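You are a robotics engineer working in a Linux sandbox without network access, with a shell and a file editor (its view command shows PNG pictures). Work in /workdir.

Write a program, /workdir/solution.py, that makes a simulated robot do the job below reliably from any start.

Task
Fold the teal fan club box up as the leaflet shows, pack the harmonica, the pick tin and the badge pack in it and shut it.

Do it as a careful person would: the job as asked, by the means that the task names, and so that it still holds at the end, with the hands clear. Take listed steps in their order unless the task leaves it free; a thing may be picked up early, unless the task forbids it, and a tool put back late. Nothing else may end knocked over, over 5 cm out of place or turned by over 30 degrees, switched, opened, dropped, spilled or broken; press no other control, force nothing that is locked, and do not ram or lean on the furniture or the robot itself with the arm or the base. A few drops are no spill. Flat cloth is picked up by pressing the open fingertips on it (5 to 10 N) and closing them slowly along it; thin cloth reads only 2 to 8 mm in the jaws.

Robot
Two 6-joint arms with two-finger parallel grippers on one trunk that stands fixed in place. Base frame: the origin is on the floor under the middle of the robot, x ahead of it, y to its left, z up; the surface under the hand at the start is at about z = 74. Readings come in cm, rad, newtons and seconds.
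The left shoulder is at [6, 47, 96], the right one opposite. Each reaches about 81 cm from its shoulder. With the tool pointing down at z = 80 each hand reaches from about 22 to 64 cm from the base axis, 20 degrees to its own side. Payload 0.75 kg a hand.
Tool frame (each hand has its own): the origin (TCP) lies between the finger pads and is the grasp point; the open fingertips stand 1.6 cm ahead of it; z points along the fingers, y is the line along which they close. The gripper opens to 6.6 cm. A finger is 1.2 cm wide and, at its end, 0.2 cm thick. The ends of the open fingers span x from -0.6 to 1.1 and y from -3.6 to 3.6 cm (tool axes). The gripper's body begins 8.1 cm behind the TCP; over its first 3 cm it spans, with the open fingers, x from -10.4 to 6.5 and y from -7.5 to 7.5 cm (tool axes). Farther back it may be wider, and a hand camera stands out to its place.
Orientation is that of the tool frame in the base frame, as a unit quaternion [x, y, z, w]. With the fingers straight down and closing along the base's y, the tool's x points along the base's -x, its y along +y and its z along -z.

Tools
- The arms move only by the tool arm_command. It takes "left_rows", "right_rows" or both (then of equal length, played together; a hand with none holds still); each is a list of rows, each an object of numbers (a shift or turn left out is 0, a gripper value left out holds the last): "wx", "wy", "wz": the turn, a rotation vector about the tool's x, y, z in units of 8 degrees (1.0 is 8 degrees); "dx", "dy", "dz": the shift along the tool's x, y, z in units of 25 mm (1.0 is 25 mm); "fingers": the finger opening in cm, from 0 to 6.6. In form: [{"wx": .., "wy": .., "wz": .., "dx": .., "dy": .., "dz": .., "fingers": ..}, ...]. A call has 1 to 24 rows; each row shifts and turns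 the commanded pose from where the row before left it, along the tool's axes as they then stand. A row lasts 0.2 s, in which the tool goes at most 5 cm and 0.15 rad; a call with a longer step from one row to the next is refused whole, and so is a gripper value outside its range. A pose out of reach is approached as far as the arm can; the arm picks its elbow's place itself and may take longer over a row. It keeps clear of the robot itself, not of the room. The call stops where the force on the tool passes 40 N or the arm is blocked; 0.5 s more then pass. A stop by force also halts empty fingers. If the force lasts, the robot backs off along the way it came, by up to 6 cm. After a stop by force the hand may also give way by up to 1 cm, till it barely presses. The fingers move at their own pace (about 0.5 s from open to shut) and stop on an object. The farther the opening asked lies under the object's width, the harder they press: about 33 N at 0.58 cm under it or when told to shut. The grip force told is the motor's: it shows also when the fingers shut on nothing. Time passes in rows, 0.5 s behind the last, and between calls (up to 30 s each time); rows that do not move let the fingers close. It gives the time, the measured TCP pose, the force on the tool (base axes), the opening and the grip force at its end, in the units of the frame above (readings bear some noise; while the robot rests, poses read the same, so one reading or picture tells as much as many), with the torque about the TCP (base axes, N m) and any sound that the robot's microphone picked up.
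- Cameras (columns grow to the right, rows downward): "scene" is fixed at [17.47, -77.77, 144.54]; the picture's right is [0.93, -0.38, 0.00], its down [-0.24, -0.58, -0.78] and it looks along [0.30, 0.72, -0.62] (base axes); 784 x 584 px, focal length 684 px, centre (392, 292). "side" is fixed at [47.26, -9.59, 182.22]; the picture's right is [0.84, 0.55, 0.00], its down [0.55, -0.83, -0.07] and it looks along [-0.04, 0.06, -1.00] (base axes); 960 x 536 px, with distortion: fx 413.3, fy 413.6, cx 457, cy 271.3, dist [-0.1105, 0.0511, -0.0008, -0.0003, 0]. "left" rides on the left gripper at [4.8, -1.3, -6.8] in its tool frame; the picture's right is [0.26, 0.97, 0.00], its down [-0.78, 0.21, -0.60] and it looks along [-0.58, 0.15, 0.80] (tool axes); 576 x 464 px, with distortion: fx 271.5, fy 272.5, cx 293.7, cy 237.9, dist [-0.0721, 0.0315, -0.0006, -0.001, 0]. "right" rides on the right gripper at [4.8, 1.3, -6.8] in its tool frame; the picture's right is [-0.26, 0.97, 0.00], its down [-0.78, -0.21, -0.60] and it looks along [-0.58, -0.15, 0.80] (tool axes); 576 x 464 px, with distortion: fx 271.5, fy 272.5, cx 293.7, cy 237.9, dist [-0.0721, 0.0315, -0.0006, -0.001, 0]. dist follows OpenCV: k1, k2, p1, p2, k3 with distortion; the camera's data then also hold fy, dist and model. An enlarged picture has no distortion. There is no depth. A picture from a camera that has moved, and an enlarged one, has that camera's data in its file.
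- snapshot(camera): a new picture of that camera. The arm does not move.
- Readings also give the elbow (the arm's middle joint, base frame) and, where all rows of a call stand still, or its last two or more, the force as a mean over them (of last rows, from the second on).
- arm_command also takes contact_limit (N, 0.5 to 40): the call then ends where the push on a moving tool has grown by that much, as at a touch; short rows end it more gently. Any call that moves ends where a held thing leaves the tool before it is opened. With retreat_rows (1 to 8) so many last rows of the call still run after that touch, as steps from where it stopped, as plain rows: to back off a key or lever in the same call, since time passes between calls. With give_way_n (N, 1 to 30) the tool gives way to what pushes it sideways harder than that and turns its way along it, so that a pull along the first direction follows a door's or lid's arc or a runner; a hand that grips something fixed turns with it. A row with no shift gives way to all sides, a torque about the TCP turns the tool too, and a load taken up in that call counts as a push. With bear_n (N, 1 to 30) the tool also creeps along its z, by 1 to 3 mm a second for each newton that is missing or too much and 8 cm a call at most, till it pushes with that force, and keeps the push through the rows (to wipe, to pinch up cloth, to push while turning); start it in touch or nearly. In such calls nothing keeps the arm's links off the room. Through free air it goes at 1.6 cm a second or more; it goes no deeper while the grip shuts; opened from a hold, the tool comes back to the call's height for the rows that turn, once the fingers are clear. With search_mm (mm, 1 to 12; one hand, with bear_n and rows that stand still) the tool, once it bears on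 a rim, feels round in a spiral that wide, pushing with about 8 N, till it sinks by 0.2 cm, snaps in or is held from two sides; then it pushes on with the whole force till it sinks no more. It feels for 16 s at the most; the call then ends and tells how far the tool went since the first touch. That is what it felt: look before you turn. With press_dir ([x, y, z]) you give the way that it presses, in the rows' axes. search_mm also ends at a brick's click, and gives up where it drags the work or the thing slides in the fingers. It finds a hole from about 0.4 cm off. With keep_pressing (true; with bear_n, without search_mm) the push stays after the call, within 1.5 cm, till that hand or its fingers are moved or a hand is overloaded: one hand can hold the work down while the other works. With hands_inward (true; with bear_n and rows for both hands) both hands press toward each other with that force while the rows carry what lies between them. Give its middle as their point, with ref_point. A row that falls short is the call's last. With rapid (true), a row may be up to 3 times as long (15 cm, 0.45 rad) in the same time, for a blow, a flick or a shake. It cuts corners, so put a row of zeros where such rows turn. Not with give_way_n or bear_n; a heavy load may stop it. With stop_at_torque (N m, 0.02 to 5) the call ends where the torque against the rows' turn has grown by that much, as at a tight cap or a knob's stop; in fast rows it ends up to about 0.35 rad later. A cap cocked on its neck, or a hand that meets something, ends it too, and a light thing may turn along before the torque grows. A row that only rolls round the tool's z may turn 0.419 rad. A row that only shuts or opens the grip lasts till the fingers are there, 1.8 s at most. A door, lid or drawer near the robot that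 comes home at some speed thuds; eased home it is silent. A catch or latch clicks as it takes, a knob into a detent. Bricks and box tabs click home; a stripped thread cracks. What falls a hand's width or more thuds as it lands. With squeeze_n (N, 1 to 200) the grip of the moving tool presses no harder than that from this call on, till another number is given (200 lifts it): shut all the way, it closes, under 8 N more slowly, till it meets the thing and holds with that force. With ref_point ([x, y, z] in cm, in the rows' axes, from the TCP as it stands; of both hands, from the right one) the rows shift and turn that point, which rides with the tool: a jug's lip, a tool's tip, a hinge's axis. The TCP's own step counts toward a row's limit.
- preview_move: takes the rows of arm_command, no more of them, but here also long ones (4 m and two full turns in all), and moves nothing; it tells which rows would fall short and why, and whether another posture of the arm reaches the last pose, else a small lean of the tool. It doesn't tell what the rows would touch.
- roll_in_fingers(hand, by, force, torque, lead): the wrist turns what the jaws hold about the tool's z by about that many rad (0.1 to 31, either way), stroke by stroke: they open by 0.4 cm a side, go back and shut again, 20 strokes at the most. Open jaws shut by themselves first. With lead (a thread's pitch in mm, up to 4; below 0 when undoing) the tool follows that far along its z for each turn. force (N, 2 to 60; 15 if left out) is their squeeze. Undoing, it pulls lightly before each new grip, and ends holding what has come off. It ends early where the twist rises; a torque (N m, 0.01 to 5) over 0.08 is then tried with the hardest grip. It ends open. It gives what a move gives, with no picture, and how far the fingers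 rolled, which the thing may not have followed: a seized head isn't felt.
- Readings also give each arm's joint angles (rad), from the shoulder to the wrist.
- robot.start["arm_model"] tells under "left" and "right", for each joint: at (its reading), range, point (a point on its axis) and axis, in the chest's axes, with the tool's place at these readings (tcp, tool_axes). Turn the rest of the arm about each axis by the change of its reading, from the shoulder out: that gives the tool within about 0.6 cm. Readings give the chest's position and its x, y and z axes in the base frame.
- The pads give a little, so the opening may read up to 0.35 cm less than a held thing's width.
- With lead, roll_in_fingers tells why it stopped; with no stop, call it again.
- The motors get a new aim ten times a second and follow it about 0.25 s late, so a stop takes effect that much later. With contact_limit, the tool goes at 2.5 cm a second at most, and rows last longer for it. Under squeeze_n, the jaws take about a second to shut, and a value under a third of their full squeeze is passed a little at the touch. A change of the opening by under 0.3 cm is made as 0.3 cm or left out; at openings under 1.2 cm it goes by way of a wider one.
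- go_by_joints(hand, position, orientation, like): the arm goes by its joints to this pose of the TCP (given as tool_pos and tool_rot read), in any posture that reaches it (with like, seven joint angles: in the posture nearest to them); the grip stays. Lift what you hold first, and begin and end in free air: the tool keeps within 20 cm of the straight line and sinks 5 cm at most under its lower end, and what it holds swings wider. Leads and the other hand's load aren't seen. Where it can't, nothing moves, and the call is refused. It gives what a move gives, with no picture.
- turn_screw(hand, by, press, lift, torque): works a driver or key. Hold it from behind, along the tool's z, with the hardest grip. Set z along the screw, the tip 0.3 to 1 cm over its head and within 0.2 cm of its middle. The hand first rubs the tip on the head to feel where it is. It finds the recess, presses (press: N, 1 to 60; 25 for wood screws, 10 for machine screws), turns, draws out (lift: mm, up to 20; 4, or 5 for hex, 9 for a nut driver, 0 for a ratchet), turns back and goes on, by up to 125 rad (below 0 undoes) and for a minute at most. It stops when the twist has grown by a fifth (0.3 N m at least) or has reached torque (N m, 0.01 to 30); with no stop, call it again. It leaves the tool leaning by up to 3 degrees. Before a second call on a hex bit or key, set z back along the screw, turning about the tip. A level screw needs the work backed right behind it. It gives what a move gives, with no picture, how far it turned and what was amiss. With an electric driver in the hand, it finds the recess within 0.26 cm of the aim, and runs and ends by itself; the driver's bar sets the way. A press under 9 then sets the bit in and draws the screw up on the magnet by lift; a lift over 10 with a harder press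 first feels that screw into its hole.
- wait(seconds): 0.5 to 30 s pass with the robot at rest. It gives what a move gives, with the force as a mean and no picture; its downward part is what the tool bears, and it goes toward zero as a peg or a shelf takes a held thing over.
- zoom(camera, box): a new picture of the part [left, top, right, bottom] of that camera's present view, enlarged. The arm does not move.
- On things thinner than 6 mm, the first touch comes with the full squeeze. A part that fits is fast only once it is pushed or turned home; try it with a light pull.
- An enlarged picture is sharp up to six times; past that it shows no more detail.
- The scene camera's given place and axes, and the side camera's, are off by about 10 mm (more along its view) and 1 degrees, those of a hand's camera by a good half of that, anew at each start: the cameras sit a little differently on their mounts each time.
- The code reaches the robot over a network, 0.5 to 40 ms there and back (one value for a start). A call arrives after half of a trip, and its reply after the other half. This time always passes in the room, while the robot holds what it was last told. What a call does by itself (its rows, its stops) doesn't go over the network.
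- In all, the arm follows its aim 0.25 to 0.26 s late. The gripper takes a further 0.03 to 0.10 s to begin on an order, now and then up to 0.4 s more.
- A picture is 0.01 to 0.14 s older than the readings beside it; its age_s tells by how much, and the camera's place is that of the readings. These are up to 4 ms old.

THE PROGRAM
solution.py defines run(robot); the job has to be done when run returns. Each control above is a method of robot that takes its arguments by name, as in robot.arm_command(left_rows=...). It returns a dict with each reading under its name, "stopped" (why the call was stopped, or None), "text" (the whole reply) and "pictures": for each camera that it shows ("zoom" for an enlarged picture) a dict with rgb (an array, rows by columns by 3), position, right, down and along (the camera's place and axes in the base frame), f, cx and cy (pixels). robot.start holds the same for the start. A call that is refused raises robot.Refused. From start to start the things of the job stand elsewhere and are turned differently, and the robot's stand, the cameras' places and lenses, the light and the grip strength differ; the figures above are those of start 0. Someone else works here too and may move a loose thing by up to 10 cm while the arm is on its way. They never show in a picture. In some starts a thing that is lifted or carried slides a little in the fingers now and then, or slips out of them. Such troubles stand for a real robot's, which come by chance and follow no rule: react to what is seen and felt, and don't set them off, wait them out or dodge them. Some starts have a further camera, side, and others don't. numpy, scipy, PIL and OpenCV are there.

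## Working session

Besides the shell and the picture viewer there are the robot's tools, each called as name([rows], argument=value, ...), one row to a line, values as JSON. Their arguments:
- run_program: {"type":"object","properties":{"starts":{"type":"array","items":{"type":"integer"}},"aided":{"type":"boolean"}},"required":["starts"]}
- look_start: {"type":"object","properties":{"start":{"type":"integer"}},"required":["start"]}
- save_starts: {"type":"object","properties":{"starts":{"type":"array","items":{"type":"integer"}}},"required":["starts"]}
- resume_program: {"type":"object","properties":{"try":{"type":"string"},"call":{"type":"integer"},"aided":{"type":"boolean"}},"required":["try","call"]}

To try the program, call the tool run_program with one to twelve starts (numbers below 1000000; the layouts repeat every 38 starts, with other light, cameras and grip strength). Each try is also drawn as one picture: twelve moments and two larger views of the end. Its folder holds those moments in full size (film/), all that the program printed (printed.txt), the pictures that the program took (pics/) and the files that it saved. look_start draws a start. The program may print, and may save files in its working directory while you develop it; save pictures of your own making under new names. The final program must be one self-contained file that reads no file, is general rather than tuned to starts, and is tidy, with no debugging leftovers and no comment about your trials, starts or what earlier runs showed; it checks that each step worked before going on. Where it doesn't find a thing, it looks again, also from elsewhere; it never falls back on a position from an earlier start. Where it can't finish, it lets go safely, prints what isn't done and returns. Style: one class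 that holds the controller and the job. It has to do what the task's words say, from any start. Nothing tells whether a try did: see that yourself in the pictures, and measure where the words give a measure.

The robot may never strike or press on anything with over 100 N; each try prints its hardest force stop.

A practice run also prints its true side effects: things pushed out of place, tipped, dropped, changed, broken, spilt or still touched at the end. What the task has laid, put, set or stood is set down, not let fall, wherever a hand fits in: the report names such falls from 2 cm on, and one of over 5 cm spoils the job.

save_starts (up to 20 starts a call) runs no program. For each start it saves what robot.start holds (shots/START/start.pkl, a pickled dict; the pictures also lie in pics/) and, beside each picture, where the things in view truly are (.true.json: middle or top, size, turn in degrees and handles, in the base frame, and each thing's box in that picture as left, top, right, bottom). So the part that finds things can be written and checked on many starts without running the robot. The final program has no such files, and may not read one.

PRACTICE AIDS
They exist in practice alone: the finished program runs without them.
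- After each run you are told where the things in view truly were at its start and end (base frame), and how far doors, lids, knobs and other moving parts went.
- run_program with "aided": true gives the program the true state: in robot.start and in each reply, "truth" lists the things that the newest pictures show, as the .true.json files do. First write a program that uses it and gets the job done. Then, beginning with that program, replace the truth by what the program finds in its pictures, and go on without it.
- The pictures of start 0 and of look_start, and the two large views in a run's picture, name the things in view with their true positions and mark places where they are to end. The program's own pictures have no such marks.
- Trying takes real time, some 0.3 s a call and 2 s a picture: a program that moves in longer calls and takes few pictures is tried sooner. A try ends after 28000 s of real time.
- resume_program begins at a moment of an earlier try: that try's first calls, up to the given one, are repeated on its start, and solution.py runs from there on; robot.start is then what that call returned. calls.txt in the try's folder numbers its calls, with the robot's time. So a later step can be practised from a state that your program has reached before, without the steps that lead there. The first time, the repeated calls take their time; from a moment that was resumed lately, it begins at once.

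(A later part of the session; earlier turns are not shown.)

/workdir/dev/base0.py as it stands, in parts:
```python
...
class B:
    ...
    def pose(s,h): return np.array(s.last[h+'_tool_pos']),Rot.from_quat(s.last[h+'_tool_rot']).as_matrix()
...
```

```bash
                place = max(choices, key=lambda choice: shown(choice).sum())
        corners = gift_corners(name, place)
        own, around = shown(place), covered(evidence, project(picture, pose, 1.5 * corners - 0.5 * corners.mean(0)))
        whole = in_view(picture, project(picture, pose, corners)).sum() >= 6
        if whole and (own > 0).mean() > 0.5 and (around > 0).sum() < 1.3 * (own > 0).sum():
            return place
        return None

    def find_gift(self, name):
        """Look for a gift from above, from one place after another."""
        last = [self.gifts[name][:2] - (6, 0)] if name in self.gifts else []
        for x, y in last + [(36, 22), (42, 12), (42, 34), (30, 8), (30, 36), (32, -2), (50, 22)]:
            for spin in (0, -60):
                pose = frame(attitude((-12, -10 * (y < 5)), spin), (np.clip(x, 30, 48), np.clip(y, -2, 42), 98))
                if self.reaches("left", pose):
                    self.hop("left", pose, OPEN)
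                    place = self.spot_gift(name, self.snap("left"))
                    if place is not None:
                        return place
        raise Hitch(f"the {name} was not found")

    def gift_grasp(self, name, place, tilt):
        """The left hand's pose on a gift that rests at place on one of its long edges, tilted by tilt."""
        rise = GIFTS[name][0][1] / 2 * abs(polar(tilt)[1])
        return (frame(rot(Z, place[3]) @ rot(X, tilt), place[:3] + rise * Z) @ frame(rot(Y, 16) @ DOWN, 0.55 * Z)
                @ frame(origin=(-0.25, 0, -TIP)))

    def choose_grasp(self, name, place):
        """The way round (added to its yaw) and the least tilt with which the left hand reaches a gift."""
        def stretch(turned):
            wrist = carry(self.gift_grasp(name, place + (0, 0, 0, turned), 0), (0, 0, -20))
            return abs(np.linalg.norm(wrist - self.arms["left"]["points"][1]) - 40)

        for tilt in (0, 8, -8, 16, -16, 24, -24, 32, -32):
            for turned in sorted((0, 180), key=stretch):
                grasp = self.gift_grasp(name, place + (0, 0, 0, turned), tilt)
                if all(self.reaches("left", frame(origin=height * Z) @ grasp) for height in (0, 8)):
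                    return turned, tilt
        raise Hitch(f"the {name} is out of reach")

    def holds(self, name):
        return self.squeeze("left") > 3 and abs(self.width("left") - GIFTS[name][0][1]) < 0.7

    def fetch(self, name):
        """Take a gift across its width with the left hand and lift it over the height of the walls."""
        place = self.gifts[name] = self.find_gift(name)
        turned, tilt = self.choose_grasp(name, place)
        place = place + (0, 0, 0, turned)
        for height in (8, 5):
            self.hop("left", frame(origin=height * Z) @ self.gift_grasp(name, place, tilt), OPEN)
            place = self.spot_gift(name, self.snap("left"), place)
            self.note(f"{name} at {place}", "left")
            if place is None:
                raise Hitch(f"the {name} is not where it was")
        place[2] = np.clip(place[2], TABLE, TABLE + BOARD)
        grasp = self.gift_grasp(name, place, tilt)
        self.move("left", [frame(origin=2.5 * Z) @ grasp], 1.5, min(OPEN, GIFTS[name][0][1] + 2.4), 1)
        self.settle("left", 0.15)
        self.move("left", [grasp], 0.8, rest=1)
        if abs(self.lag("left")[2]) > 0.8:
            raise Hitch(f"the fingers did not get down beside the {name}")
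        self.settle("left", 0.25)
        self.grip("left", 0, 6, squeeze_n=22)
        self.note("gripped", "left")
        if not self.holds(name):
            raise Hitch(f"the {name} was not gripped")
        self.fetched_at = grasp
        self.move("left", [frame(origin=(TABLE + 7 - place[2]) * Z) @ grasp], 1.2)

    def packed(self, name, place):
        u, v, _ = carry(inverse(self.box()), gift_corners(name, place)).T
        return abs(u).max() < 7.4 and -8.2 < v.min() and v.max() < 7

    def view_floor(self):
        return self.inspect("left", (-2, 5), 90, (5, -12), 14)

    def pack(self, name):
        """Carry a gift into its place in the box and see that it lies there."""
        def slot():
            u, v, yaw = GIFTS[name][1]
            return np.array([*carry(self.box(), (u, v, HALF)), self.state[2] + yaw])

        def above(height):
            return frame(origin=height * Z) @ self.gift_grasp(name, slot(), GIFTS[name][2])

        self.bring(35, -10)
        self.park("right")
        if name not in self.gifts or not self.packed(name, self.gifts[name]):
            self.fetch(name)
            self.move("left", [above(6.7)], 2.0, rest=1)
            self.look("scene")
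            self.move("left", [above(6.0)], rest=1)
            self.settle("left", 0.15)
            self.note("over", "left")
            if not self.holds(name):
                raise Hitch(f"the {name} slipped out of the fingers")
            self.move("left", [above(0)], 0.8, rest=1, may_stop=True)
            self.note("down", "left")
            self.fetched_at, self.gifts[name] = None, slot()
            self.grip("left", GIFTS[name][0][1] + 0.8, 4)
            self.draw_back("left", 8)
            self.loosen_box(0.3, 1)
        picture = self.view_floor()
        place = self.spot_gift(name, picture, self.gifts.pop(name))
        place = self.spot_gift(name, picture) if place is None else place
        self.note(f"{name} lies at {place}", "left")
        if place is not None:
            self.gifts[name] = place
        if place is None or not self.packed(name, place):
            raise Hitch(f"the {name} does not lie in the box")

    # ------------------------------------------------------------ the job

    def withdraw(self):
        """Let go safely and take both hands clear."""
        if self.fetched_at is not None and self.squeeze("left") > 3 and self.width("left") > 1.5:
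            pose, self.fetched_at = self.fetched_at, None
            self.hop("left", pose)
        self.fetched_at = None
        for hand in HANDS:
            if self.tool(hand)[2, 3] < TABLE + 24:
                self.grip(hand, min(OPEN, max(4.5, self.width(hand) + 1)))
                self.draw_back(hand, 7)
            self.synchronise(hand)
        for hand in HANDS:
            self.park(hand)

    def recover(self, creases):
        """Withdraw, find the box again and measure anew the folds that were being worked on."""
        self.withdraw()
        for name in creases:
            self.expect(name, self.fold(name), 20)
        view = frame(attitude((-10, 0), 0), (np.clip(self.state[0] - 6, 30, 40), np.clip(self.state[1], -30, -8), 103))
        self.move("right", [view], fingers=OPEN, rest=2)
        pictures = [self.snap(name) for name in self.fixed_cameras + ["right"]]
        self.locate_box(pictures, self.state[2] + np.arange(-45, 46, 3))
        for picture in pictures:
            self.track(picture)
        self.inspect("right", (-3, -2), -90, (0, 12), 16)
        self.note("recovered")
        self.est()

    def plan(self):
        """The steps: what each is called, what does it, its arguments, and the creases that it works on."""
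        yield "see the blank", self.study_right, (), []
        for side in ("far", "near"):
            yield f"fold up the {side} side", self.raise_side, (side,), [side]
        yield "see the box with the left hand", self.study_left, (), []
        yield "crease the inner wall", self.crease_inner_wall, (), ["inner"]
        for end in ("back", "front"):
            yield f"fold in the {end} ears", self.fold_ears, (end,), [f"{side} {end} ear" for side in SIDES]
        yield "raise the front wall", self.raise_front, (), ["front", "inner"]
        yield "lock the front wall", self.lock_front, (), ["front", "inner"]
        yield "press the front wall home", self.seat_front, (), []
        yield "fold the flap", self.crease_flap, (), ["flap"]
        for side in ("far", "near"):
            yield f"fold the {side} wing", self.raise_wing, (side,), [side + " wing"]
        yield "raise the back wall", self.raise_back, (), ["back", "lid"]
        for name in GIFTS:
            yield f"pack the {name}", self.pack, (name,), []
        yield "shut the lid", self.shut, (), ["back", "lid"]

    def attempt(self, title, step, arguments, creases):
        for tries in range(4):
            try:
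                if tries:
                    self.recover(creases)
                return step(*arguments)
            except (Hitch, self.robot.Refused) as hitch:
                print(f"{title}: {hitch}")
                self.note("hitch")
        raise Trouble

    def run(self):
        steps = list(self.plan())
        try:
            self.find_blank()
            while steps:
                self.attempt(*steps[0])
                steps.pop(0)
        except (Trouble, self.robot.Refused):
            print("Not done:", "; ".join(step[0] for step in steps))
        try:
            self.withdraw()
        except (Trouble, self.robot.Refused) as trouble:
            print("The hands could not be parked:", trouble)
E
python3 - <<'E'
h=open('/workdir/dev/harness.py').read()
h=h.replace("def note(s, tag, hand='right'):\n    if 'truth' in s.reading or s.robot.truth:","def note(s, tag, hand='right', do=True):\n    if not do: return\n    if s.robot.truth:")
h=h.replace("""{k: round(t[k]['now'],1) for k in CREASES if k in t and abs(t[k]['now']) >= 1.5}, 'aim'""","""changed(s, t), 'aim'""")
h=h.replace("Dev.note = note","""def changed(s, t):
    last = s.__dict__.setdefault('last', {}); out = {}
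    for k in CREASES:
        if k in t and abs(t[k]['now']-last.get(k, 0)) >= 1.5: out[k] = last[k] = round(t[k]['now'], 1)
    for k in GIFTS:
        if k in t and np.abs(np.subtract(t[k]['centre'], last.get(k, 0))).max() > .25: last[k] = t[k]['centre']; out[k] = (*t[k]['centre'], t[k]['yaw'], t[k]['tilt'])
    return out
Dev.note = note""")
h=h[:h.index('def est(s)')]+'''def est(s):
    t = s.robot.truth
    print('   est', s.state[BOX].round(1), {k: (round(s.fold(k)), round(s.doubt(k))) for k in CREASES if k in t and (abs(s.fold(k)-t[k]['now']) > 3 or s.doubt(k) > 4)})
Dev.est = est
def steps(j, a=0, b=99):
    P = list(j.plan())
    if a == 0: j.find_blank()
    for k in range(a, min(b, len(P))):
        print('##', k, P[k][0]); j.attempt(*P[k]); j.checkpoint(f's{k+1}')
    if b >= len(P): j.withdraw(); j.note('end'); print('FINAL', {k: round(j.robot.truth[k]['now']) for k in CREASES if k in j.robot.truth})
'''
open('/workdir/dev/harness.py','w').write(h)
m=open('/workdir/dev/mock.py').read()
m=m.replace("G['Dev'].note=lambda s,t,h='right':setattr(m,'tag',t)","""def _note(s,t,h='right',d=1):
    m.tag=t
    if t.startswith('press'): s.clicks=2
G['Dev'].note=_note
G['Dev'].est=lambda s:0
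G['Dev'].holds=lambda s,n:True
TR={o['name']:o for f in glob.glob(f'/workdir/shots/{sys.argv[1]}/pics/*.true.json') for o in json.load(open(f))['things']}
G['Dev'].spot_gift=lambda s,n,p,near=None:np.array([*TR[n]['centre'][:2],74.9,TR[n]['yaw']] if near is None else near,float)
G['Dev'].pinch_and_roll=lambda s,o,sp,span,a,most,lim:(_par(s,o,sp,span,a,most,lim),min(lim,a+most+25))[1]""").replace("G['Dev'].squeeze=","_par=G['Dev'].pinch_and_roll;import glob\nG['Dev'].squeeze=")
m=m.replace("s.fold(n)+22*('ear' in n)+4*(n in SIGN)","s.fold(n)+27*('ear' in n)+3*(n in SIGN or 'wing' in n)")
m=m.replace("if l.startswith('MOCK') or 'checkpoint' in l","if l.startswith('MOCK') or l.startswith('##') or ': ' in l and not l.startswith(' ')")
open('/workdir/dev/mock.py','w').write(m)
E
echo 'def experiment(j): steps(j)' > dev/full.py; python3 dev/build.py dev/full.py && time python3 dev/mock.py 2 | cut -c1-170
```

```text
## 0 see the blank
## 1 fold up the far side
## 2 fold up the near side
MOCK call 121 after rolled hands/stand/table/card/items [99.    0.99  6.77 99.   21.61]
MOCK call 122 after rolled hands/stand/table/card/items [99.    0.    7.69 99.   21.61]
MOCK call 124 after rolled hands/stand/table/card/items [99.    0.33 10.7  99.   21.61]
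## 3 see the box with the left hand
## 4 crease the inner wall
## 5 fold in the back ears
## 6 fold in the front ears
MOCK call 261 after steered hands/stand/table/card/items [ 4.92  2.19  2.18  0.01 14.35]
MOCK call 263 after pushed hands/stand/table/card/items [ 4.94  5.97  2.26  0.08 15.21]
MOCK call 272 after ear hands/stand/table/card/items [ 4.22  9.    3.62  0.93 14.58]
MOCK call 274 after pushed hands/stand/table/card/items [ 4.95  9.1   4.01  0.99 16.46]
## 7 raise the front wall
## 8 lock the front wall
MOCK call 304 after raised hands/stand/table/card/items [99.    9.79  3.51  0.07 21.38]
MOCK call 338 after roll (87, 5, 46) hands/stand/table/card/items [99.    6.34  4.75  0.53  4.58]
MOCK call 339 after roll (89, 10, 65) hands/stand/table/card/items [99.    6.34  4.75  0.11  3.27]
MOCK call 340 after roll (90, 11, 85) hands/stand/table/card/items [99.    6.33  4.75  0.21  3.48]
MOCK call 343 after roll (90, 22, 120) hands/stand/table/card/items [99.    6.33  4.75  0.37  6.  ]
MOCK call 344 after roll (90, 35, 120) hands/stand/table/card/items [5.27 6.33 4.75 0.87 6.82]
MOCK call 355 after pinched hands/stand/table/card/items [ 2.13  3.32  6.25  2.24 22.1 ]
## 9 press the front wall home
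## 10 fold the flap
## 11 fold the far wing
## 12 fold the near wing
MOCK call 493 after rolled hands/stand/table/card/items [99.    0.97  6.71  4.55 21.38]
MOCK call 495 after rolled hands/stand/table/card/items [99.    1.1   7.95  4.65 21.38]
## 13 raise the back wall
## 14 pack the harmonica
MOCK call 565 after harmonica at [49.1 19.6 74.9 95. ] hands/stand/table/card/items [99.   18.22 10.37 99.    0.96]
MOCK call 566 after harmonica at [49.1 19.6 74.9 95. ] hands/stand/table/card/items [99.   18.22  7.86 99.   -1.54]
MOCK call 568 after gripped hands/stand/table/card/items [99.   18.22  8.82 99.   -0.6 ]
## 15 pack the pick tin
MOCK call 585 after pick tin at [41.1 18.8 74.9 95. ] hands/stand/table/card/items [99.   15.03 10.4  99.    0.99]
MOCK call 586 after pick tin at [41.1 18.8 74.9 95. ] hands/stand/table/card/items [99.   14.67  7.9  99.   -1.51]
MOCK call 588 after gripped hands/stand/table/card/items [99.   14.71  8.79 99.   -0.64]
## 16 pack the badge pack
MOCK call 603 after badge pack at [ 31.6  18.   74.9 275. ] hands/stand/table/card/items [99.    6.93 10.41 99.    0.98]
MOCK call 604 after badge pack at [ 31.6  18.   74.9 275. ] hands/stand/table/card/items [99.    6.13  7.91 99.   -1.52]
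MOCK call 606 after gripped hands/stand/table/card/items [99.    6.37  8.76 99.   -0.62]
## 17 shut the lid
FINAL {'front': 60, 'top': 60, 'inner': 60, 'back': 60, 'lid': 60, 'flap': 60, 'near': 60, 'near front ear': 60, 'near back ear': 60, 'near wing': 60, 'far': 60, 'far fro
ok 646 884
real	0m19.466s
user	0m18.942s
sys	0m0.369s
```

run_program(starts=[2,0,7,3], aided=true)

```text
start 2: the program ran to its end; ended at 632 s after 434 calls; force stops 3, the hardest at 40 N; side effects: w box right side is still touched; picture: runs/061_start2/film.png
truly, at the start (base frame, cm): teal fan club box middle [39.8, -9.8, 74.1], turned 174.0 degrees; harmonica middle [49.1, 19.6, 75.8], turned 95.0 degrees; teal fan club box inside top [39.8, -9.9, 74.3], turned 174.0 degrees; pick tin middle [41.1, 18.8, 75.8], turned 95.0 degrees; badge pack middle [31.6, 18.0, 75.9], turned 95.0 degrees; teal fan club box right side middle [29.2, -8.7, 74.1], turned to -0.0 degrees (shut 90.0, open 0.0); teal fan club box right front ear middle [30.3, 2.5, 74.1], turned to -0.0 degrees (shut 90.0, open 0.0); teal fan club box right back ear middle [28.1, -19.8, 74.1], turned to 0.0 degrees (shut 90.0, open 0.0); picking board middle [39.6, 18.7, 74.4], turned 95.0 degrees; teal fan club box front wall middle [40.9, 1.3, 74.1], turned to -0.0 degrees (shut 90.0, open 0.0); teal fan club box back wall middle [38.7, -20.9, 74.1], turned to -0.0 degrees (shut 90.0, open 0.0); teal fan club box wall top middle [41.2, 4.2, 74.1], turned to -0.0 degrees (shut 90.0, open 0.0); teal fan club box inner wall middle [41.5, 7.0, 74.1], turned to 0.0 degrees (shut 90.0, open 0.0); teal fan club box left side middle [50.4, -10.8, 74.1], turned to -0.0 degrees (shut 90.0, open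 0.0); teal fan club box right lid wing middle [28.0, -30.9, 74.1], turned to 0.0 degrees (shut 90.0, open 0.0); teal fan club box left front ear middle [51.5, 0.4, 74.1], turned to -0.0 degrees (shut 90.0, open 0.0)
truly, at the end (base frame, cm): teal fan club box middle [39.4, -21.4, 74.2], turned 177.0 degrees; harmonica middle [49.1, 19.6, 75.8], turned 95.0 degrees; teal fan club box inside top [39.4, -21.5, 74.3], turned 177.0 degrees; pick tin middle [41.1, 18.8, 75.8], turned 95.0 degrees; badge pack middle [31.6, 18.0, 75.9], turned 95.0 degrees; teal fan club box right side middle [30.6, -20.9, 76.6], turned to 74.4 degrees (shut 90.0, open 0.0); teal fan club box right back ear middle [32.8, -29.5, 77.4], turned to 86.2 degrees (shut 90.0, open 0.0); teal fan club box right front ear middle [31.3, -9.6, 76.6], turned to 0.1 degrees (shut 90.0, open 0.0); teal fan club box back wall middle [38.8, -32.5, 74.2], turned to -0.3 degrees (shut 90.0, open 0.0); teal fan club box front wall middle [40.1, -10.2, 74.2], turned to 0.1 degrees (shut 90.0, open 0.0); teal fan club box left back ear middle [44.8, -30.3, 77.1], turned to 83.1 degrees (shut 90.0, open 0.0); teal fan club box wall top middle [40.3, -7.4, 74.2], turned to 0.7 degrees (shut 90.0, open 0.0); teal fan club box left side middle [48.0, -21.9, 76.7], turned to 80.4 degrees (shut 90.0, open 0.0); teal fan club box inner wall middle [40.4, -5.1, 75.7], turned to 36.9 degrees (shut 90.0, open 0.0); teal fan club box left front ear middle [48.6, -10.6, 76.6], turned to 0.4 degrees (shut 90.0, open 0.0); teal fan club box right lid wing middle [28.5, -42.9, 74.2], turned to 0.1 degrees (shut 90.0, open 0.0)
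truly, parts that move: teal fan club box right side turns from 90 (shut) to 0 (open) degrees: -0 at the start, -0 to 129.8 on the way, 74.4 at the end; teal fan club box right front ear turns from 90 (shut) to 0 (open) degrees: -0 at the start, -0 to 0.3 on the way, 0.1 at the end; teal fan club box right back ear turns from 90 (shut) to 0 (open) degrees: 0 at the start, 0 to 145.6 on the way, 86.2 at the end; teal fan club box front wall turns from 90 (shut) to 0 (open) degrees: -0 at the start, -0.6 to 0.7 on the way, 0.1 at the end; teal fan club box back wall turns from 90 (shut) to 0 (open) degrees: -0 at the start, -0.4 to 0.3 on the way, -0.3 at the end; teal fan club box wall top turns from 90 (shut) to 0 (open) degrees: -0 at the start, -2 to 9.9 on the way, 0.7 at the end; teal fan club box inner wall turns from 90 (shut) to 0 (open) degrees: 0 at the start, -0.1 to 78.7 on the way, 36.9 at the end; teal fan club box left side turns from 90 (shut) to 0 (open) degrees: -0 at the start, -0 to 141.4 on the way, 80.4 at the end

start 0: the program ran to its end; ended at 850 s after 571 calls; force stops 4, the hardest at 45 N; side effects: none; picture: runs/061_start0/film.png
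truly, at the start (base frame, cm): teal fan club box middle [45.3, -9.6, 74.2], turned -168.0 degrees; harmonica middle [32.6, 18.8, 75.8], turned -66.0 degrees; teal fan club box inside top [45.4, -9.8, 74.3], turned -168.0 degrees; pick tin middle [39.9, 22.1, 75.8], turned -66.0 degrees; badge pack middle [48.6, 26.0, 75.9], turned -66.0 degrees; teal fan club box right side middle [34.9, -11.8, 74.2], turned to -0.0 degrees (shut 90.0, open 0.0); teal fan club box right front ear middle [32.6, -0.8, 74.2], turned to -0.0 degrees (shut 90.0, open 0.0); teal fan club box front wall middle [43.1, 1.3, 74.2], turned to -0.0 degrees (shut 90.0, open 0.0); teal fan club box right back ear middle [37.2, -22.7, 74.2], turned to -0.0 degrees (shut 90.0, open 0.0); teal fan club box wall top middle [42.5, 4.1, 74.2], turned to -0.0 degrees (shut 90.0, open 0.0); teal fan club box inner wall middle [41.9, 6.8, 74.2], turned to 0.0 degrees (shut 90.0, open 0.0); teal fan club box back wall middle [47.6, -20.6, 74.2], turned to -0.1 degrees (shut 90.0, open 0.0); teal fan club box left side middle [55.8, -7.4, 74.2], turned to -0.0 degrees (shut 90.0, open 0.0); teal fan club box left front ear middle [53.5, 3.6, 74.2], turned to -0.0 degrees (shut 90.0, open 0.0); picking board middle [41.3, 22.7, 74.4], turned -66.0 degrees; teal fan club box right lid wing middle [40.4, -33.3, 74.1], turned to 0.0 degrees (shut 90.0, open 0.0)
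truly, at the end (base frame, cm): teal fan club box middle [35.7, -20.0, 74.1], turned -180.0 degrees; harmonica middle [32.6, 18.8, 75.8], turned -66.0 degrees; teal fan club box inside top [35.7, -20.1, 74.3], turned -180.0 degrees; pick tin middle [39.9, 22.1, 75.8], turned -66.0 degrees; badge pack middle [48.6, 26.0, 75.9], turned -66.0 degrees; teal fan club box right side middle [26.9, -20.0, 76.6], turned to 74.3 degrees (shut 90.0, open 0.0); teal fan club box right back ear middle [29.7, -28.6, 77.3], turned to 85.2 degrees (shut 90.0, open 0.0); teal fan club box right front ear middle [29.7, -11.4, 77.3], turned to 84.4 degrees (shut 90.0, open 0.0); teal fan club box front wall middle [35.7, -9.6, 76.0], turned to 47.8 degrees (shut 90.0, open 0.0); teal fan club box wall top middle [35.6, -7.7, 78.1], turned to 1.1 degrees (shut 90.0, open 0.0); teal fan club box back wall middle [35.8, -31.1, 74.2], turned to 0.3 degrees (shut 90.0, open 0.0); teal fan club box inner wall middle [35.6, -6.8, 80.7], turned to 25.5 degrees (shut 90.0, open 0.0); teal fan club box left back ear middle [42.2, -28.6, 77.4], turned to 82.9 degrees (shut 90.0, open 0.0); teal fan club box left front ear middle [41.9, -11.3, 77.5], turned to 84.0 degrees (shut 90.0, open 0.0); teal fan club box left side middle [44.8, -19.9, 76.5], turned to 70.0 degrees (shut 90.0, open 0.0); teal fan club box right lid wing middle [26.3, -42.2, 74.2], turned to 0.1 degrees (shut 90.0, open 0.0)
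truly, parts that move: teal fan club box right side turns from 90 (shut) to 0 (open) degrees: -0 at the start, -0 to 134.9 on the way, 74.3 at the end; teal fan club box right front ear turns from 90 (shut) to 0 (open) degrees: -0 at the start, -1.2 to 142.8 on the way, 84.4 at the end; teal fan club box front wall turns from 90 (shut) to 0 (open) degrees: -0 at the start, -0.6 to 99 on the way, 47.8 at the end; teal fan club box right back ear turns from 90 (shut) to 0 (open) degrees: -0 at the start, -1.2 to 144.1 on the way, 85.2 at the end; teal fan club box wall top turns from 90 (shut) to 0 (open) degrees: -0 at the start, -2.2 to 14.8 on the way, 1.1 at the end; teal fan club box inner wall turns from 90 (shut) to 0 (open) degrees: 0 at the start, -0.7 to 56.4 on the way, 25.5 at the end; teal fan club box back wall turns from 90 (shut) to 0 (open) degrees: -0.1 at the start, -0.6 to 0.6 on the way, 0.3 at the end; teal fan club box left side turns from 90 (shut) to 0 (open) degrees: -0 at the start, -0 to 134.2 on the way, 70 at the end

start 7: the program ran to its end; ended at 135 s after 106 calls; force stops 0; side effects: none; picture: runs/061_start7/film.png
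truly, at the start (base frame, cm): teal fan club box middle [42.6, -13.0, 74.2], turned 134.0 degrees; harmonica middle [36.6, 14.3, 75.8], turned -95.0 degrees; teal fan club box inside top [42.4, -13.1, 74.3], turned 134.0 degrees; pick tin middle [44.5, 13.5, 75.8], turned -95.0 degrees; badge pack middle [54.0, 12.7, 75.9], turned -95.0 degrees; teal fan club box back wall middle [34.5, -20.7, 74.2], turned to -0.0 degrees (shut 90.0, open 0.0); teal fan club box right side middle [35.2, -5.3, 74.2], turned to -0.0 degrees (shut 90.0, open 0.0); teal fan club box right back ear middle [27.2, -12.9, 74.2], turned to -0.0 degrees (shut 90.0, open 0.0); teal fan club box left side middle [49.9, -20.7, 74.2], turned to -0.0 degrees (shut 90.0, open 0.0); teal fan club box front wall middle [50.6, -5.2, 74.2], turned to -0.0 degrees (shut 90.0, open 0.0); teal fan club box left back ear middle [41.9, -28.3, 74.2], turned to -0.0 degrees (shut 90.0, open 0.0); teal fan club box right front ear middle [43.3, 2.5, 74.2], turned to -0.0 degrees (shut 90.0, open 0.0); teal fan club box wall top middle [52.7, -3.3, 74.2], turned to -0.0 degrees (shut 90.0, open 0.0); teal fan club box lid middle [26.8, -28.0, 74.1], turned to 0.0 degrees (shut 90.0, open 0.0); teal fan club box left front ear middle [58.1, -12.9, 74.2], turned to -0.0 degrees (shut 90.0, open 0.0); teal fan club box inner wall middle [54.7, -1.4, 74.2], turned to 0.0 degrees (shut 90.0, open 0.0)
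truly, at the end (base frame, cm): teal fan club box middle [37.3, -21.0, 74.1], turned 148.0 degrees; harmonica middle [36.6, 14.3, 75.8], turned -95.0 degrees; teal fan club box inside top [37.2, -21.1, 74.3], turned 148.0 degrees; pick tin middle [44.5, 13.5, 75.8], turned -95.0 degrees; badge pack middle [54.0, 12.7, 75.9], turned -95.0 degrees; teal fan club box back wall middle [31.4, -30.5, 74.1], turned to 0.0 degrees (shut 90.0, open 0.0); teal fan club box left side middle [46.4, -26.6, 74.2], turned to 0.3 degrees (shut 90.0, open 0.0); teal fan club box left back ear middle [40.5, -36.0, 74.2], turned to 0.2 degrees (shut 90.0, open 0.0); teal fan club box right side middle [28.2, -15.4, 74.2], turned to 0.4 degrees (shut 90.0, open 0.0); teal fan club box right back ear middle [22.4, -24.9, 74.2], turned to 0.3 degrees (shut 90.0, open 0.0); teal fan club box front wall middle [43.2, -11.5, 74.2], turned to 0.2 degrees (shut 90.0, open 0.0); teal fan club box lid middle [25.8, -39.6, 74.1], turned to -0.0 degrees (shut 90.0, open 0.0); teal fan club box wall top middle [44.6, -9.1, 74.2], turned to -0.0 degrees (shut 90.0, open 0.0); teal fan club box left front ear middle [52.3, -17.0, 74.2], turned to 0.0 degrees (shut 90.0, open 0.0); teal fan club box left lid wing middle [33.9, -44.9, 74.2], turned to 0.0 degrees (shut 90.0, open 0.0); teal fan club box right front ear middle [34.1, -5.8, 74.2], turned to 0.3 degrees (shut 90.0, open 0.0)
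truly, parts that move: teal fan club box back wall turns from 90 (shut) to 0 (open) degrees: -0 at the start, -0 to 0.1 on the way, 0 at the end; teal fan club box right side turns from 90 (shut) to 0 (open) degrees: -0 at the start, -0 to 0.4 on the way, 0.4 at the end; teal fan club box right back ear turns from 90 (shut) to 0 (open) degrees: -0 at the start, -0 to 0.3 on the way, 0.3 at the end; teal fan club box left side turns from 90 (shut) to 0 (open) degrees: -0 at the start, -0 to 0.3 on the way, 0.3 at the end; teal fan club box front wall turns from 90 (shut) to 0 (open) degrees: -0 at the start, -0 to 0.3 on the way, 0.2 at the end; teal fan club box left back ear turns from 90 (shut) to 0 (open) degrees: -0 at the start, -0 to 0.2 on the way, 0.2 at the end; teal fan club box right front ear turns from 90 (shut) to 0 (open) degrees: -0 at the start, -0 to 0.3 on the way, 0.3 at the end; teal fan club box wall top turns from 90 (shut) to 0 (open) degrees: -0 at the start, -0 to -0 on the way, -0 at the end

start 3: the program ran to its end; ended at 901 s after 624 calls; force stops 4, the hardest at 40 N; side effects: none; picture: runs/061_start3/film.png
truly, at the start (base frame, cm): teal fan club box middle [46.5, -24.8, 74.1], turned -156.0 degrees; harmonica middle [38.6, 9.6, 75.8], turned -75.0 degrees; teal fan club box inside top [46.5, -25.0, 74.3], turned -156.0 degrees; pick tin middle [46.3, 11.6, 75.8], turned -75.0 degrees; badge pack middle [55.5, 14.0, 75.9], turned -75.0 degrees; teal fan club box right front ear middle [32.2, -18.8, 74.1], turned to -0.0 degrees (shut 90.0, open 0.0); teal fan club box inner wall middle [39.6, -9.4, 74.1], turned to 0.0 degrees (shut 90.0, open 0.0); teal fan club box wall top middle [40.8,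 -12.0, 74.1], turned to -0.0 degrees (shut 90.0, open 0.0); teal fan club box front wall middle [41.9, -14.6, 74.1], turned to -0.0 degrees (shut 90.0, open 0.0); picking board middle [47.8, 12.0, 74.4], turned -75.0 degrees; teal fan club box right side middle [36.7, -29.1, 74.1], turned to -0.0 degrees (shut 90.0, open 0.0); teal fan club box left front ear middle [51.6, -10.2, 74.1], turned to -0.0 degrees (shut 90.0, open 0.0); teal fan club box left side middle [56.2, -20.5, 74.1], turned to -0.0 degrees (shut 90.0, open 0.0); teal fan club box right back ear middle [41.2, -39.3, 74.1], turned to 0.0 degrees (shut 90.0, open 0.0); teal fan club box back wall middle [51.0, -35.0, 74.1], turned to -0.0 degrees (shut 90.0, open 0.0); teal fan club box left back ear middle [60.7, -30.7, 74.1], turned to 0.0 degrees (shut 90.0, open 0.0)
truly, at the end (base frame, cm): teal fan club box middle [35.9, -19.7, 74.1], turned -179.0 degrees; harmonica middle [38.6, 9.6, 75.8], turned -75.0 degrees; teal fan club box inside top [35.9, -19.8, 74.3], turned -179.0 degrees; pick tin middle [46.3, 11.6, 75.8], turned -75.0 degrees; badge pack middle [55.5, 14.0, 75.9], turned -75.0 degrees; teal fan club box right side middle [27.1, -19.8, 76.6], turned to 74.4 degrees (shut 90.0, open 0.0); teal fan club box right back ear middle [29.9, -28.6, 77.3], turned to 80.2 degrees (shut 90.0, open 0.0); teal fan club box right front ear middle [29.7, -11.1, 77.3], turned to 82.3 degrees (shut 90.0, open 0.0); teal fan club box front wall middle [35.7, -9.3, 76.0], turned to 47.7 degrees (shut 90.0, open 0.0); teal fan club box back wall middle [36.1, -30.8, 74.2], turned to 0.3 degrees (shut 90.0, open 0.0); teal fan club box wall top middle [35.7, -7.4, 78.1], turned to 1.2 degrees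 (shut 90.0, open 0.0); teal fan club box inner wall middle [35.7, -6.9, 80.8], turned to 33.2 degrees (shut 90.0, open 0.0); teal fan club box left back ear middle [42.3, -28.2, 77.4], turned to 83.3 degrees (shut 90.0, open 0.0); teal fan club box left front ear middle [41.9, -10.9, 77.4], turned to 82.9 degrees (shut 90.0, open 0.0); teal fan club box left side middle [44.8, -19.5, 76.5], turned to 72.4 degrees (shut 90.0, open 0.0); teal fan club box right lid wing middle [26.6, -42.0, 74.2], turned to 0.2 degrees (shut 90.0, open 0.0)
truly, parts that move: teal fan club box right front ear turns from 90 (shut) to 0 (open) degrees: -0 at the start, -0.9 to 139.3 on the way, 82.3 at the end; teal fan club box inner wall turns from 90 (shut) to 0 (open) degrees: 0 at the start, -0.1 to 78.3 on the way, 33.2 at the end; teal fan club box wall top turns from 90 (shut) to 0 (open) degrees: -0 at the start, -2.3 to 9.1 on the way, 1.2 at the end; teal fan club box front wall turns from 90 (shut) to 0 (open) degrees: -0 at the start, -0.3 to 98.1 on the way, 47.7 at the end; teal fan club box right side turns from 90 (shut) to 0 (open) degrees: -0 at the start, -0 to 134.7 on the way, 74.4 at the end; teal fan club box left front ear turns from 90 (shut) to 0 (open) degrees: -0 at the start, -12.8 to 140.4 on the way, 82.9 at the end; teal fan club box left side turns from 90 (shut) to 0 (open) degrees: -0 at the start, -0 to 140.7 on the way, 72.4 at the end; teal fan club box right back ear turns from 90 (shut) to 0 (open) degrees: 0 at the start, -0.9 to 136.5 on the way, 80.2 at the end
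```

```bash
cd /workdir; cat > dev/sum.sh <<'E'
#!/bin/bash
# sum.sh [from run number]: one line per try, with hitches
n=${1:-$(ls /workdir/runs | tail -1 | cut -c1-3)}
for d in /workdir/runs/*; do k=$(basename $d | cut -c1-3); [ $((10#$k)) -ge $((10#$n)) ] || continue
echo "#### $(basename $d) $(grep '^== checkpoint' $d/printed.txt | tail -1 | cut -c14-) calls $(wc -l < $d/calls.txt)"; grep -E '^[a-z][a-z ]*: |^FINAL|Error|^Not done|thud' $d/printed.txt | sed -E "s/ front ear/FE/g; s/ back ear/BE/g; s/'//g" | cut -c1-200; done; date
E
cat > dev/st.sh <<'E'
#!/bin/bash
# st.sh RUN first-step last-step [grep]: the printed lines of these steps
d=$(ls -d /workdir/runs/$1_* | head -1)
awk -v a=$2 -v b=${3:-$2} '/^## /{k=$2} k>=a && k<=b && NF' $d/printed.txt | grep -v '^== ' | grep -E "${4:-.}" | sed -E "s/np.float64//g; s/ front ear/FE/g; s/ back ear/BE/g; s/'//g; s/ +/ /g; s/\[ /[/g; s/; the commanded pose.*//; s/\(the readings.*//; s/([0-9])\.0([,)])/\1\2/g; s/([0-9])\. /\1 /g" | cut -c1-${W:-190}
E
chmod +x dev/*.sh; dev/sum.sh 061
```

```text
#### 061_start0  s8 call 522 t 781.1 calls 571
lock the front wall: the right hand cannot reach [ 26.6 -20.8  78. ]
lock the front wall: the right hand cannot reach [ 26.7 -20.8  78. ]
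lock the front wall: the right hand cannot reach [ 26.6 -20.8  78. ]
lock the front wall: the right hand cannot reach [ 26.6 -20.8  78. ]
#### 061_start2  s6 call 364 t 548.0 calls 434
fold in theFEs: the right hand cannot reach [ 28.  -21.2  78. ]
fold in theFEs: the right hand cannot reach [ 28.  -21.2  78. ]
fold in theFEs: the right hand cannot reach [ 28.  -21.2  78. ]
fold in theFEs: the right hand cannot reach [ 28.  -21.2  78. ]
#### 061_start3  s8 call 571 t 822.9 calls 624
fold up the far side: the box is not as expected
fold up the far side: the box is not as expected
raise the front wall: the left hand was stopped
lock the front wall: a pose was out of reach
lock the front wall: a pose was out of reach
lock the front wall: a pose was out of reach
lock the front wall: a pose was out of reach
#### 061_start7  s1 call 16 t 25.0 calls 106
fold up the far side: the box is not as expected
fold up the far side: the box is not as expected
fold up the far side: the box is not as expected
fold up the far side: the box is not as expected
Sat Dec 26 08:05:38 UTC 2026
```

```bash
cd /workdir; ls -ld --time-style=full-iso runs/061* | cut -c30-; cat > dev/st.sh <<'E'
#!/bin/bash
# st.sh RUNDIR first-step last-step [grep]: the printed lines of these steps
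d=$(ls -d /workdir/runs/${1/_/_start}* | head -1)
awk -v a=$2 -v b=${3:-$2} '/^## /{k=$2} k>=a && k<=b && NF' $d/printed.txt | grep -v '^== ' | grep -E "${4:-.}" | sed -E "s/np.float64//g; s/ front ear/FE/g; s/ back ear/BE/g; s/'//g; s/ +/ /g; s/\[ /[/g; s/; the commanded pose.*//; s/\(the readings.*//; s/([0-9])\.0([,)])/\1\2/g; s/([0-9])\. /\1 /g; s/ \{\}//; s/74\.[12], //; s/, /,/g" | cut -c1-${W:-170}
E
dev/st.sh 061_2 1 2; dev/st.sh 061_7 1 1
```

```text
 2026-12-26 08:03:58.229022581 +0000 runs/061_start0
 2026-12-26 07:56:48.801006886 +0000 runs/061_start2
 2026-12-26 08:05:34.317026093 +0000 runs/061_start3
 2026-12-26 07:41:41.056973708 +0000 runs/061_start7
## 1 fold up the far side
 slide 19 (39.8,-9.8,-6,0) {harmonica: (49.1,19.6,75.8,95,0),pick tin: (41.1,18.8,75.8,95,0),badge pack: (31.6,18,75.9,95,0)} aim [0 -4 7.01] is [0.05 -4.08 6.86] F [-0 -
 slid 23 (35.8,-20.9,-2,0) aim [-0.27 -4.17 0.15] is [-0.04 -4.16 0.17] F [6 8 11.] w 6.55 0.1
 slide 28 (35.7,-21,-2,0) aim [-0.18 -4.44 7 ] is [-0.1 -4.36 6.94] F [-2 0 -5.] w 6.59 0.1
 closed 38 (35.9,-21,-2,0) aim [10.35 -0 0.02] is [10.19 -0.25 -0.08] F [-3 -2 14.] w 6.29 6.1
 rolled 42 (35.9,-21,-2,0) {far: 34.0} aim [9.9 -0.23 1.37] is [9.82 -0.21 1.37] F [2 -2 19.] w 6.03 8.0
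 closed 46 (35.7,-20.9,-2,0) {far: 13.5} aim [10.61 -0.2 0.08] is [10.5 -0.18 0.03] F [-2 -1 14.] w 5.11 6.0
 rolled 50 (35.7,-20.9,-2,0) {far: 62.5} aim [9.57 -0.17 1.97] is [9.73 -0.04 2.02] F [6 3 12.] w 4.55 7.1
 closed 54 (36.2,-21.1,-1,0) {far: 25.9} aim [11.42 -0.03 0.08] is [10.91 0.36 0.06] F [-10 -5 16.] w 4.22 9.8
 rolled 58 (36.3,-21,-1,0) {far: 76.3} aim [10.13 0.35 1.64] is [10.05 0.49 1.83] F [-2 -4 20.] w 4.0 13.4
 closed 62 (37.9,-20.6,-1,0) {far: 67.6} aim [11.61 0.5 0.08] is [11.13 0.8 0.04] F [-9 -5 13.] w 1.59 7.8
 rolled 66 (37.9,-20.6,-1,0) {far: 122.4} aim [10.78 0.8 0.67] is [10.59 1.06 0.48] F [2 -1 16.] w 0.93 16.5
 seen far 75 (37.5,-20.7,0,0) {far: 64.5} aim [2.41 -0.33 11 ] is [2.62 -0.26 10.83] F [7 4 -2.] w 6.59 0.0
 est [38.3 -20.7 0 ]
 leant 83 (37.5,-20.7,0,0) {far: 80.6} aim [7.27 0 1.48] is [6.93 -0.13 1.5 ] F [-2 -2 25.] w 6.51 0.1
 crimped 91 (37.6,-20.7,0,0) {far: 138.9,farFE: -4.7,farBE: -4.7} aim [5.34 -0 0.58] is [5.74 -0.04 0.77] F [7 1 20.] w 2.52 6.0
 seen far 101 (37,-20.7,0,0) {far: 83.7,farFE: 0.6,farBE: 0.9} aim [4.6 -0.09 11 ] is [4.66 -0.11 10.73] F [7 5 -2.] w 6.59 0.0
 est [37.9 -20.6 0.4]
## 2 fold up the near side
 steered 108 (39.1,-21.5,0,0) aim [10.59 -1.44 2.33] is [10.54 -1.52 2.21] F [-8 -4 1.] w 0.18 26.8
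 closed 122 (39,-21.5,0,0) aim [-10.35 -0 0.02] is [-10.2 -0.32 -0 ] F [1 0 17.] w 5.81 7.0
 rolled 126 (39.1,-21.5,0,0) {near: 30.9} aim [-9.93 -0.33 1.3 ] is [-9.92 -0.29 1.33] F [-8 -2 11.] w 5.33 5.1
 closed 130 (38.9,-21.5,1,0) {near: 10.1} aim [-10.96 -0.3 0.12] is [-10.86 -0.41 0.15] F [4 2 3.] w 4.66 4.2
 rolled 134 (38.9,-21.5,1,0) {near: 57.7} aim [-10 -0.4 1.84] is [-9.84 -0.38 1.95] F [-7 -2 14.] w 4.66 7.4
 closed 138 (38.2,-21.5,1,0) {near: 25.8} aim [-11.37 -0.37 0.12] is [-11.2 -0.56 0.18] F [3 1 5.] w 4.18 10.0
 rolled 142 (38.3,-21.5,1,0) {near: 80.1} aim [-10.43 -0.54 1.66] is [-10.03 -0.44 2.23] F [-6 -2 20.] w 3.29 13.0
 closed 146 (35.5,-21.7,0,0) {near: 86.7} aim [-11.77 -0.43 0.12] is [-11.7 -0.52 0.15] F [2 1 0.] w 0.26 12.5
 rolled 150 (35.7,-21.7,0,0) {near: 122.8} aim [-11.61 -0.52 0.2 ] is [-11.45 -0.46 0.23] F [-11 -4 15.] w 0.3 17.3
 seen near 159 (35.8,-21.7,0,0) {near: 63.5} aim [-0.94 0.13 11 ] is [-0.9 0.18 10.83] F [-5 -4 -1.] w 6.59 0.1
 est [36.6 -21.6 0.1]
 leant 166 (35.8,-21.7,0,0) {near: 75.8} aim [-7.27 0 1.54] is [-7.23 -0.06 1.52] F [-7 -3 15.] w 6.44 0.2
 crimped 174 (36.2,-21.7,0,0) {near: 128.7} aim [-5.34 -0 0.64] is [-5.77 -0.12 0.68] F [-11 -5 22.] w 2.37 1.2
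 STOPPED call 176 stopped in row 1 (right hand): the force on the tool passed its limit at 40 N 
 seen near 184 (38.1,-21.8,-2,0) {near: 76.2} aim [-6.43 -0.09 11 ] is [-6.49 -0.09 10.92] F [-5 -4 -1.] w 6.59 0.1
 est [38.8 -21.7 -1.5]
 leant 191 (38.1,-21.7,-2,0) aim [-7.27 -0 1.53] is [-7.27 -0.13 1.53] F [-8 -4 17.] w 6.36 0.0
 STOPPED call 192 stopped in row 2 (right hand): the force on the tool passed its limit at 40 N 
 crimped 199 (38.7,-21.8,-2,0) {near: 118.0} aim [-5.34 -0 0.64] is [-5.92 -0.3 0.69] F [-12 -5 24.] w 2.33 0.0
 seen near 209 (39.4,-21.7,-2,0) {near: 76.3} aim [-5.52 -0.14 11 ] is [-5.66 -0.05 10.8 ] F [-4 -5 0.] w 6.59 0.1
 est [40.2 -21.6 -2 ]
 leant 218 (39.5,-21.6,-2,0) aim [-7.27 -0 1.52] is [-7.32 -0.15 1.54] F [-8 -4 12.] w 6.44 0.1
 crimped 226 (39.7,-21.8,-3,0) {near: 128.5} aim [-5.34 -0 0.62] is [-5.85 -0.23 0.68] F [-11 -6 21.] w 2.41 0.0
 seen near 236 (40.6,-21.7,-4,0) {near: 76.3,far: 82.2} aim [-5.36 -0.18 11 ] is [-5.48 -0.3 10.91] F [-5 -5 -1.] w 6.55 0.1
 est [41.3 -21.6 -3.5]
## 1 fold up the far side
 slide 19 (42.6,-13,-46,0) {harmonica: (36.6,14.3,75.8,-95,0),pick tin: (44.5,13.5,75.8,-95,0),badge pack: (54,12.7,75.9,-95,0)} aim [0 -4.01 6.97] is [0.08 -4.15 6.75] F
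 slid 25 (38.6,-19.5,-36,0) aim [0.2 -4.46 0.15] is [0.1 -4.12 0.36] F [6 8 10.] w 6.6 0.1
fold up the far side: the box is not as expected
 hitch 30 (38.6,-19.6,-36,0) aim [-0 -4 7.] is [-0.04 -4.08 7.03] F [-1 0 -3.] w 6.6 0.2
 recovered 42 (38.6,-19.6,-36,0) aim [-3.06 -2.05 16 ] is [-2.94 -2.11 15.92] F [0 2 2.] w 6.6 0.0
 est [39.2 -19.5 -35.7]
 slide 46 (38.6,-19.6,-36,0) aim [-0.01 -4.01 6.99] is [0.08 -3.89 7.07] F [0 1 2.] w 6.6 0.1
 slid 50 (37.5,-20.9,-33,0) aim [0.59 -4.71 0.15] is [0.07 -4.12 0.37] F [1 6 15.] w 6.53 0.0
fold up the far side: the box is not as expected
 hitch 55 (37.5,-21,-33,0) aim [-0 -4 7.] is [-0.1 -3.9 6.89] F [-1 -1 -5.] w 6.6 0.1
 recovered 67 (37.5,-21,-33,0) aim [-3.05 -2.02 16 ] is [-3.05 -2.02 16.09] F [-0 2 3.] w 6.6 0.0
 est [38.2 -20.9 -32.8]
 slide 71 (37.5,-21,-33,0) aim [0 -4 7.] is [0.05 -4.02 7.03] F [0 2 2.] w 6.6 0.1
 slid 76 (37.5,-20.9,-33,0) aim [0.61 -3.81 0.15] is [-0.03 -4.18 0.39] F [-11 -8 25.] w 6.42 0.0
fold up the far side: the box is not as expected
 hitch 81 (37.6,-20.8,-33,0) aim [-0 -4 7.] is [0.01 -3.8 7.17] F [2 2 -3.] w 6.6 0.0
 recovered 93 (37.6,-20.8,-33,0) aim [-3.06 -2.03 16 ] is [-2.99 -1.99 15.96] F [0 1 3.] w 6.6 0.1
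 est [38.3 -20.8 -32.3]
 slide 97 (37.6,-20.8,-33,0) aim [-0.01 -4 7 ] is [0.1 -3.99 6.87] F [-0 -1 2.] w 6.6 0.0
 slid 101 (37.2,-21,-32,0) aim [0.66 -3.73 0.15] is [0.13 -4.07 0.35] F [-9 -6 25.] w 6.43 0.0
fold up the far side: the box is not as expected
 hitch 106 (37.3,-21,-32,0) aim [-0 -4 7.] is [0.14 -3.84 7.18] F [3 1 -3.] w 6.6 0.1
Traceback (most recent call last):
 File "solution.py",line 1695,in run
 try: experiment(j)
 ~~~~~~~~~~^^^
 File "solution.py",line 1724,in experiment
 def experiment(j): steps(j)
 ~~~~~^^^
 File "solution.py",line 1721,in steps
 print(##,k,P[k][0]); j.attempt(*P[k]); j.checkpoint(fs{k+1})
 ~~~~~~~~~^^^^^^^
 File "solution.py",line 1615,in attempt
 raise Trouble
<run_path>.Trouble
```

```bash
cd /workdir; dev/st.sh 061_0 1 7 'slid|seen|est |STOP|NOTE|crimped|pushed|ear |pinched|lifted|up |raised|##|: the' | sed 's/ aim.*F / F /'; dev/st.sh 061_3 7 7
```

```text
## 1 fold up the far side
 slide 19 (45.3,-9.6,12,0) {harmonica: (32.6,18.8,75.8,-66,0),pick tin: (39.9,22.1,75.8,-66,0),badge pack: (48.6,26,75.9,-66,0)} F [-
 STOPPED call 25 stopped in row 3 (right hand): the force on the tool passed its limit at 45 N 
 slid 28 (36,-20.1,11,0) F [10 7 17.] w 6.46 0.1
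 slide 33 (35.8,-20.2,11,0) F [-0 0 2.] w 6.59 0.0
 seen far 54 (36.1,-20,12,0) F [5 2 -2.] w 6.42 0.2
 est [36.4 -20.4 11.7]
 seen far 75 (36.3,-19.9,11,0) F [7 2 -1.] w 6.5 0.1
 est [36.6 -20.3 11.5]
 seen far 118 (38.1,-19.5,16,0) {far: 67.4} F [7 3 -2.] w 6.57 0.0
 est [38.4 -19.8 15.9]
 STOPPED call 127 stopped in row 2 (right hand): the force on the tool passed its limit at 40 N 
 crimped 133 (37.9,-19.6,16,0) {far: 133.8} F [8 0 24.] w 2.39 2.6
 seen far 143 (37.3,-19.8,16,0) {far: 79.2} F [8 2 -2.] w 6.59 0.0
 est [37.6 -20.1 16.5]
## 2 fold up the near side
 seen near 181 (39.8,-21.5,1,0) F [-4 -3 -1.] w 6.44 0.0
 est [40.1 -21.9 1.6]
 STOPPED call 213 stopped in row 2 (right hand): the force on the tool passed its limit at 40 N 
 seen near 236 (39.1,-21.1,1,0) {near: 67.9} F [-5 -3 0.] w 6.57 0.0
 est [39.4 -21.5 1.2]
 STOPPED call 246 stopped in row 1 (right hand): the force on the tool passed its limit at 40 N 
 crimped 253 (40.3,-21.2,-1,0) {near: 108.9} F [-13 -5 24.] w 2.19 0.0
 seen near 263 (41.2,-21.1,-1,0) {near: 67.8} F [-4 -3 -0.] w 6.57 0.1
 est [41.5 -21.5 -0.7]
 crimped 302 (40.1,-21.1,0,0) {near: 134.6} F [-10 -4 23.] w 2.41 2.3
 seen near 312 (40.8,-21.1,-1,0) {near: 79.6} F [-5 -4 0.] w 6.57 0.0
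 est [41.1 -21.4 -0.2]
## 3 see the box with the left hand
## 4 crease the inner wall
 seen inner 354 (40.8,-20.8,0,0) {far: 77.7} F [8 8 -1.] w 6.59 0.0
 est [40.9 -20.7 0.6]
 seen inner 391 (41,-20.4,0,0) {top: 0,inner: 25.3} F [7 8 -2.] w 6.59 0.0
 est [41.2 -20.3 0.4]
## 5 fold in theBEs
 pushed 423 (39.1,-20.3,0,0) {near: 76.4,nearBE: 144.1} F [2 0 -2.] w 3.4 0.0
 ear 430 (39.1,-20.4,0,0) {nearBE: 85.3} F [-5 -3 0.] w 6.59 0.0
 est [39.2 -20.2 0.5]
 pushed 438 (39.2,-20.4,0,0) {farBE: 140.7} F [-3 -1 2.] w 3.42 0.1
 ear 445 (39.2,-20.4,0,0) {farBE: 83.1} F [-6 -2 0.] w 6.59 0.0
 est [39.3 -20.3 0.5]
## 6 fold in theFEs
 pushed 475 (35.6,-20.2,0,0) {nearFE: 142.8} F [-0 3 2.] w 3.4 0.1
 ear 481 (35.6,-20.1,0,0) {nearFE: 84.4} F [3 -9 -3.] w 6.59 0.1
 est [35.6 -20 0.5]
 pushed 491 (35.7,-20.1,0,0) {far: 73.4,farFE: 142.2} F [-4 6 3.] w 3.4 0.1
 ear 497 (35.7,-20.1,0,0) {farFE: 84.0} F [6 -7 -3.] w 6.59 0.0
 est [35.8 -19.8 0.8]
## 7 raise the front wall
 pinched 510 (35.7,-20.1,0,0) {front: 5.1,top: 6.1,inner: 40.9} F [-0 1 2.] w 0.23 13.5
 lifted 512 (35.7,-20,0,0) {front: 51.3,top: -2.1,inner: 9.0} F [-7 9 -2.] w 0.25 13.7
 up 516 (35.7,-20,0,0) {front: 99,top: 1.1,inner: 25.5,near: 74.7,nearFE: 138.8,far: 70.7,farFE: 127.2} F [-9 18 5.] w 6.59 0.8
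 raised 522 (35.7,-20,0,0) {front: 47.8,nearFE: 84.4,farFE: 84.0} F [1 -1 3.] w 6.55 0.1
 est [35.8 -19.9 1 ]
## 7 raise the front wall
 STOPPED call 530 stopped in row 15 (right hand): the force on the tool passed its limit at 40 N 
 STOPPED call 531 stopped in row 2 (right hand): the force on the tool passed its limit at 40 N 
raise the front wall: the left hand was stopped
 hitch 533 (35.1,-19.8,1,0) aim [-0 -3 0.25] is [-0.13 -3.05 0.37] F [-9 -8 32.] w 0.0 0.0
 STOPPED call 537 stopped in row 1 (right hand): the force on the tool passed its limit at 40 N 
 recovered 549 (35.9,-19.8,1,0) aim [-3.01 -2 16 ] is [-3.03 -2.01 15.83] F [2 1 3.] w 6.6 0.0
 est [36.3 -19.5 0.5] {inner: (34,1)}
 pinched 559 (35.9,-19.8,1,0) {front: 3,top: 3.3,inner: 46.9} aim [0 15.97 2.27] is [0.08 15.71 2.1 ] F [-3 2 2.] w 0.23 15.1
 lifted 561 (35.9,-19.7,1,0) {front: 50.6,top: -2.3,inner: 10.1} aim [-0 13.14 7.17] is [-0.01 13.56 6.29] F [-7 10 -1.] w 0.25 15.3
 up 565 (35.9,-19.7,1,0) {front: 98.1,top: 1.2,inner: 33.2,near: 74.7,nearFE: 133.5,far: 72.9,farFE: 128.3} aim [-0 4.96 5.8 ] is [0.65 5.68 5.46] F [-10 19 6.] w 6.6 1.7
 raised 571 (35.9,-19.7,1,0) {front: 47.7,nearFE: 82.3,farFE: 82.9} aim [-3 18.99 11 ] is [-3.11 18.74 10.68] F [0 -1 3.] w 6.55 0.1
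 est [36.3 -19.5 0.4] {near: (73,6)}
```

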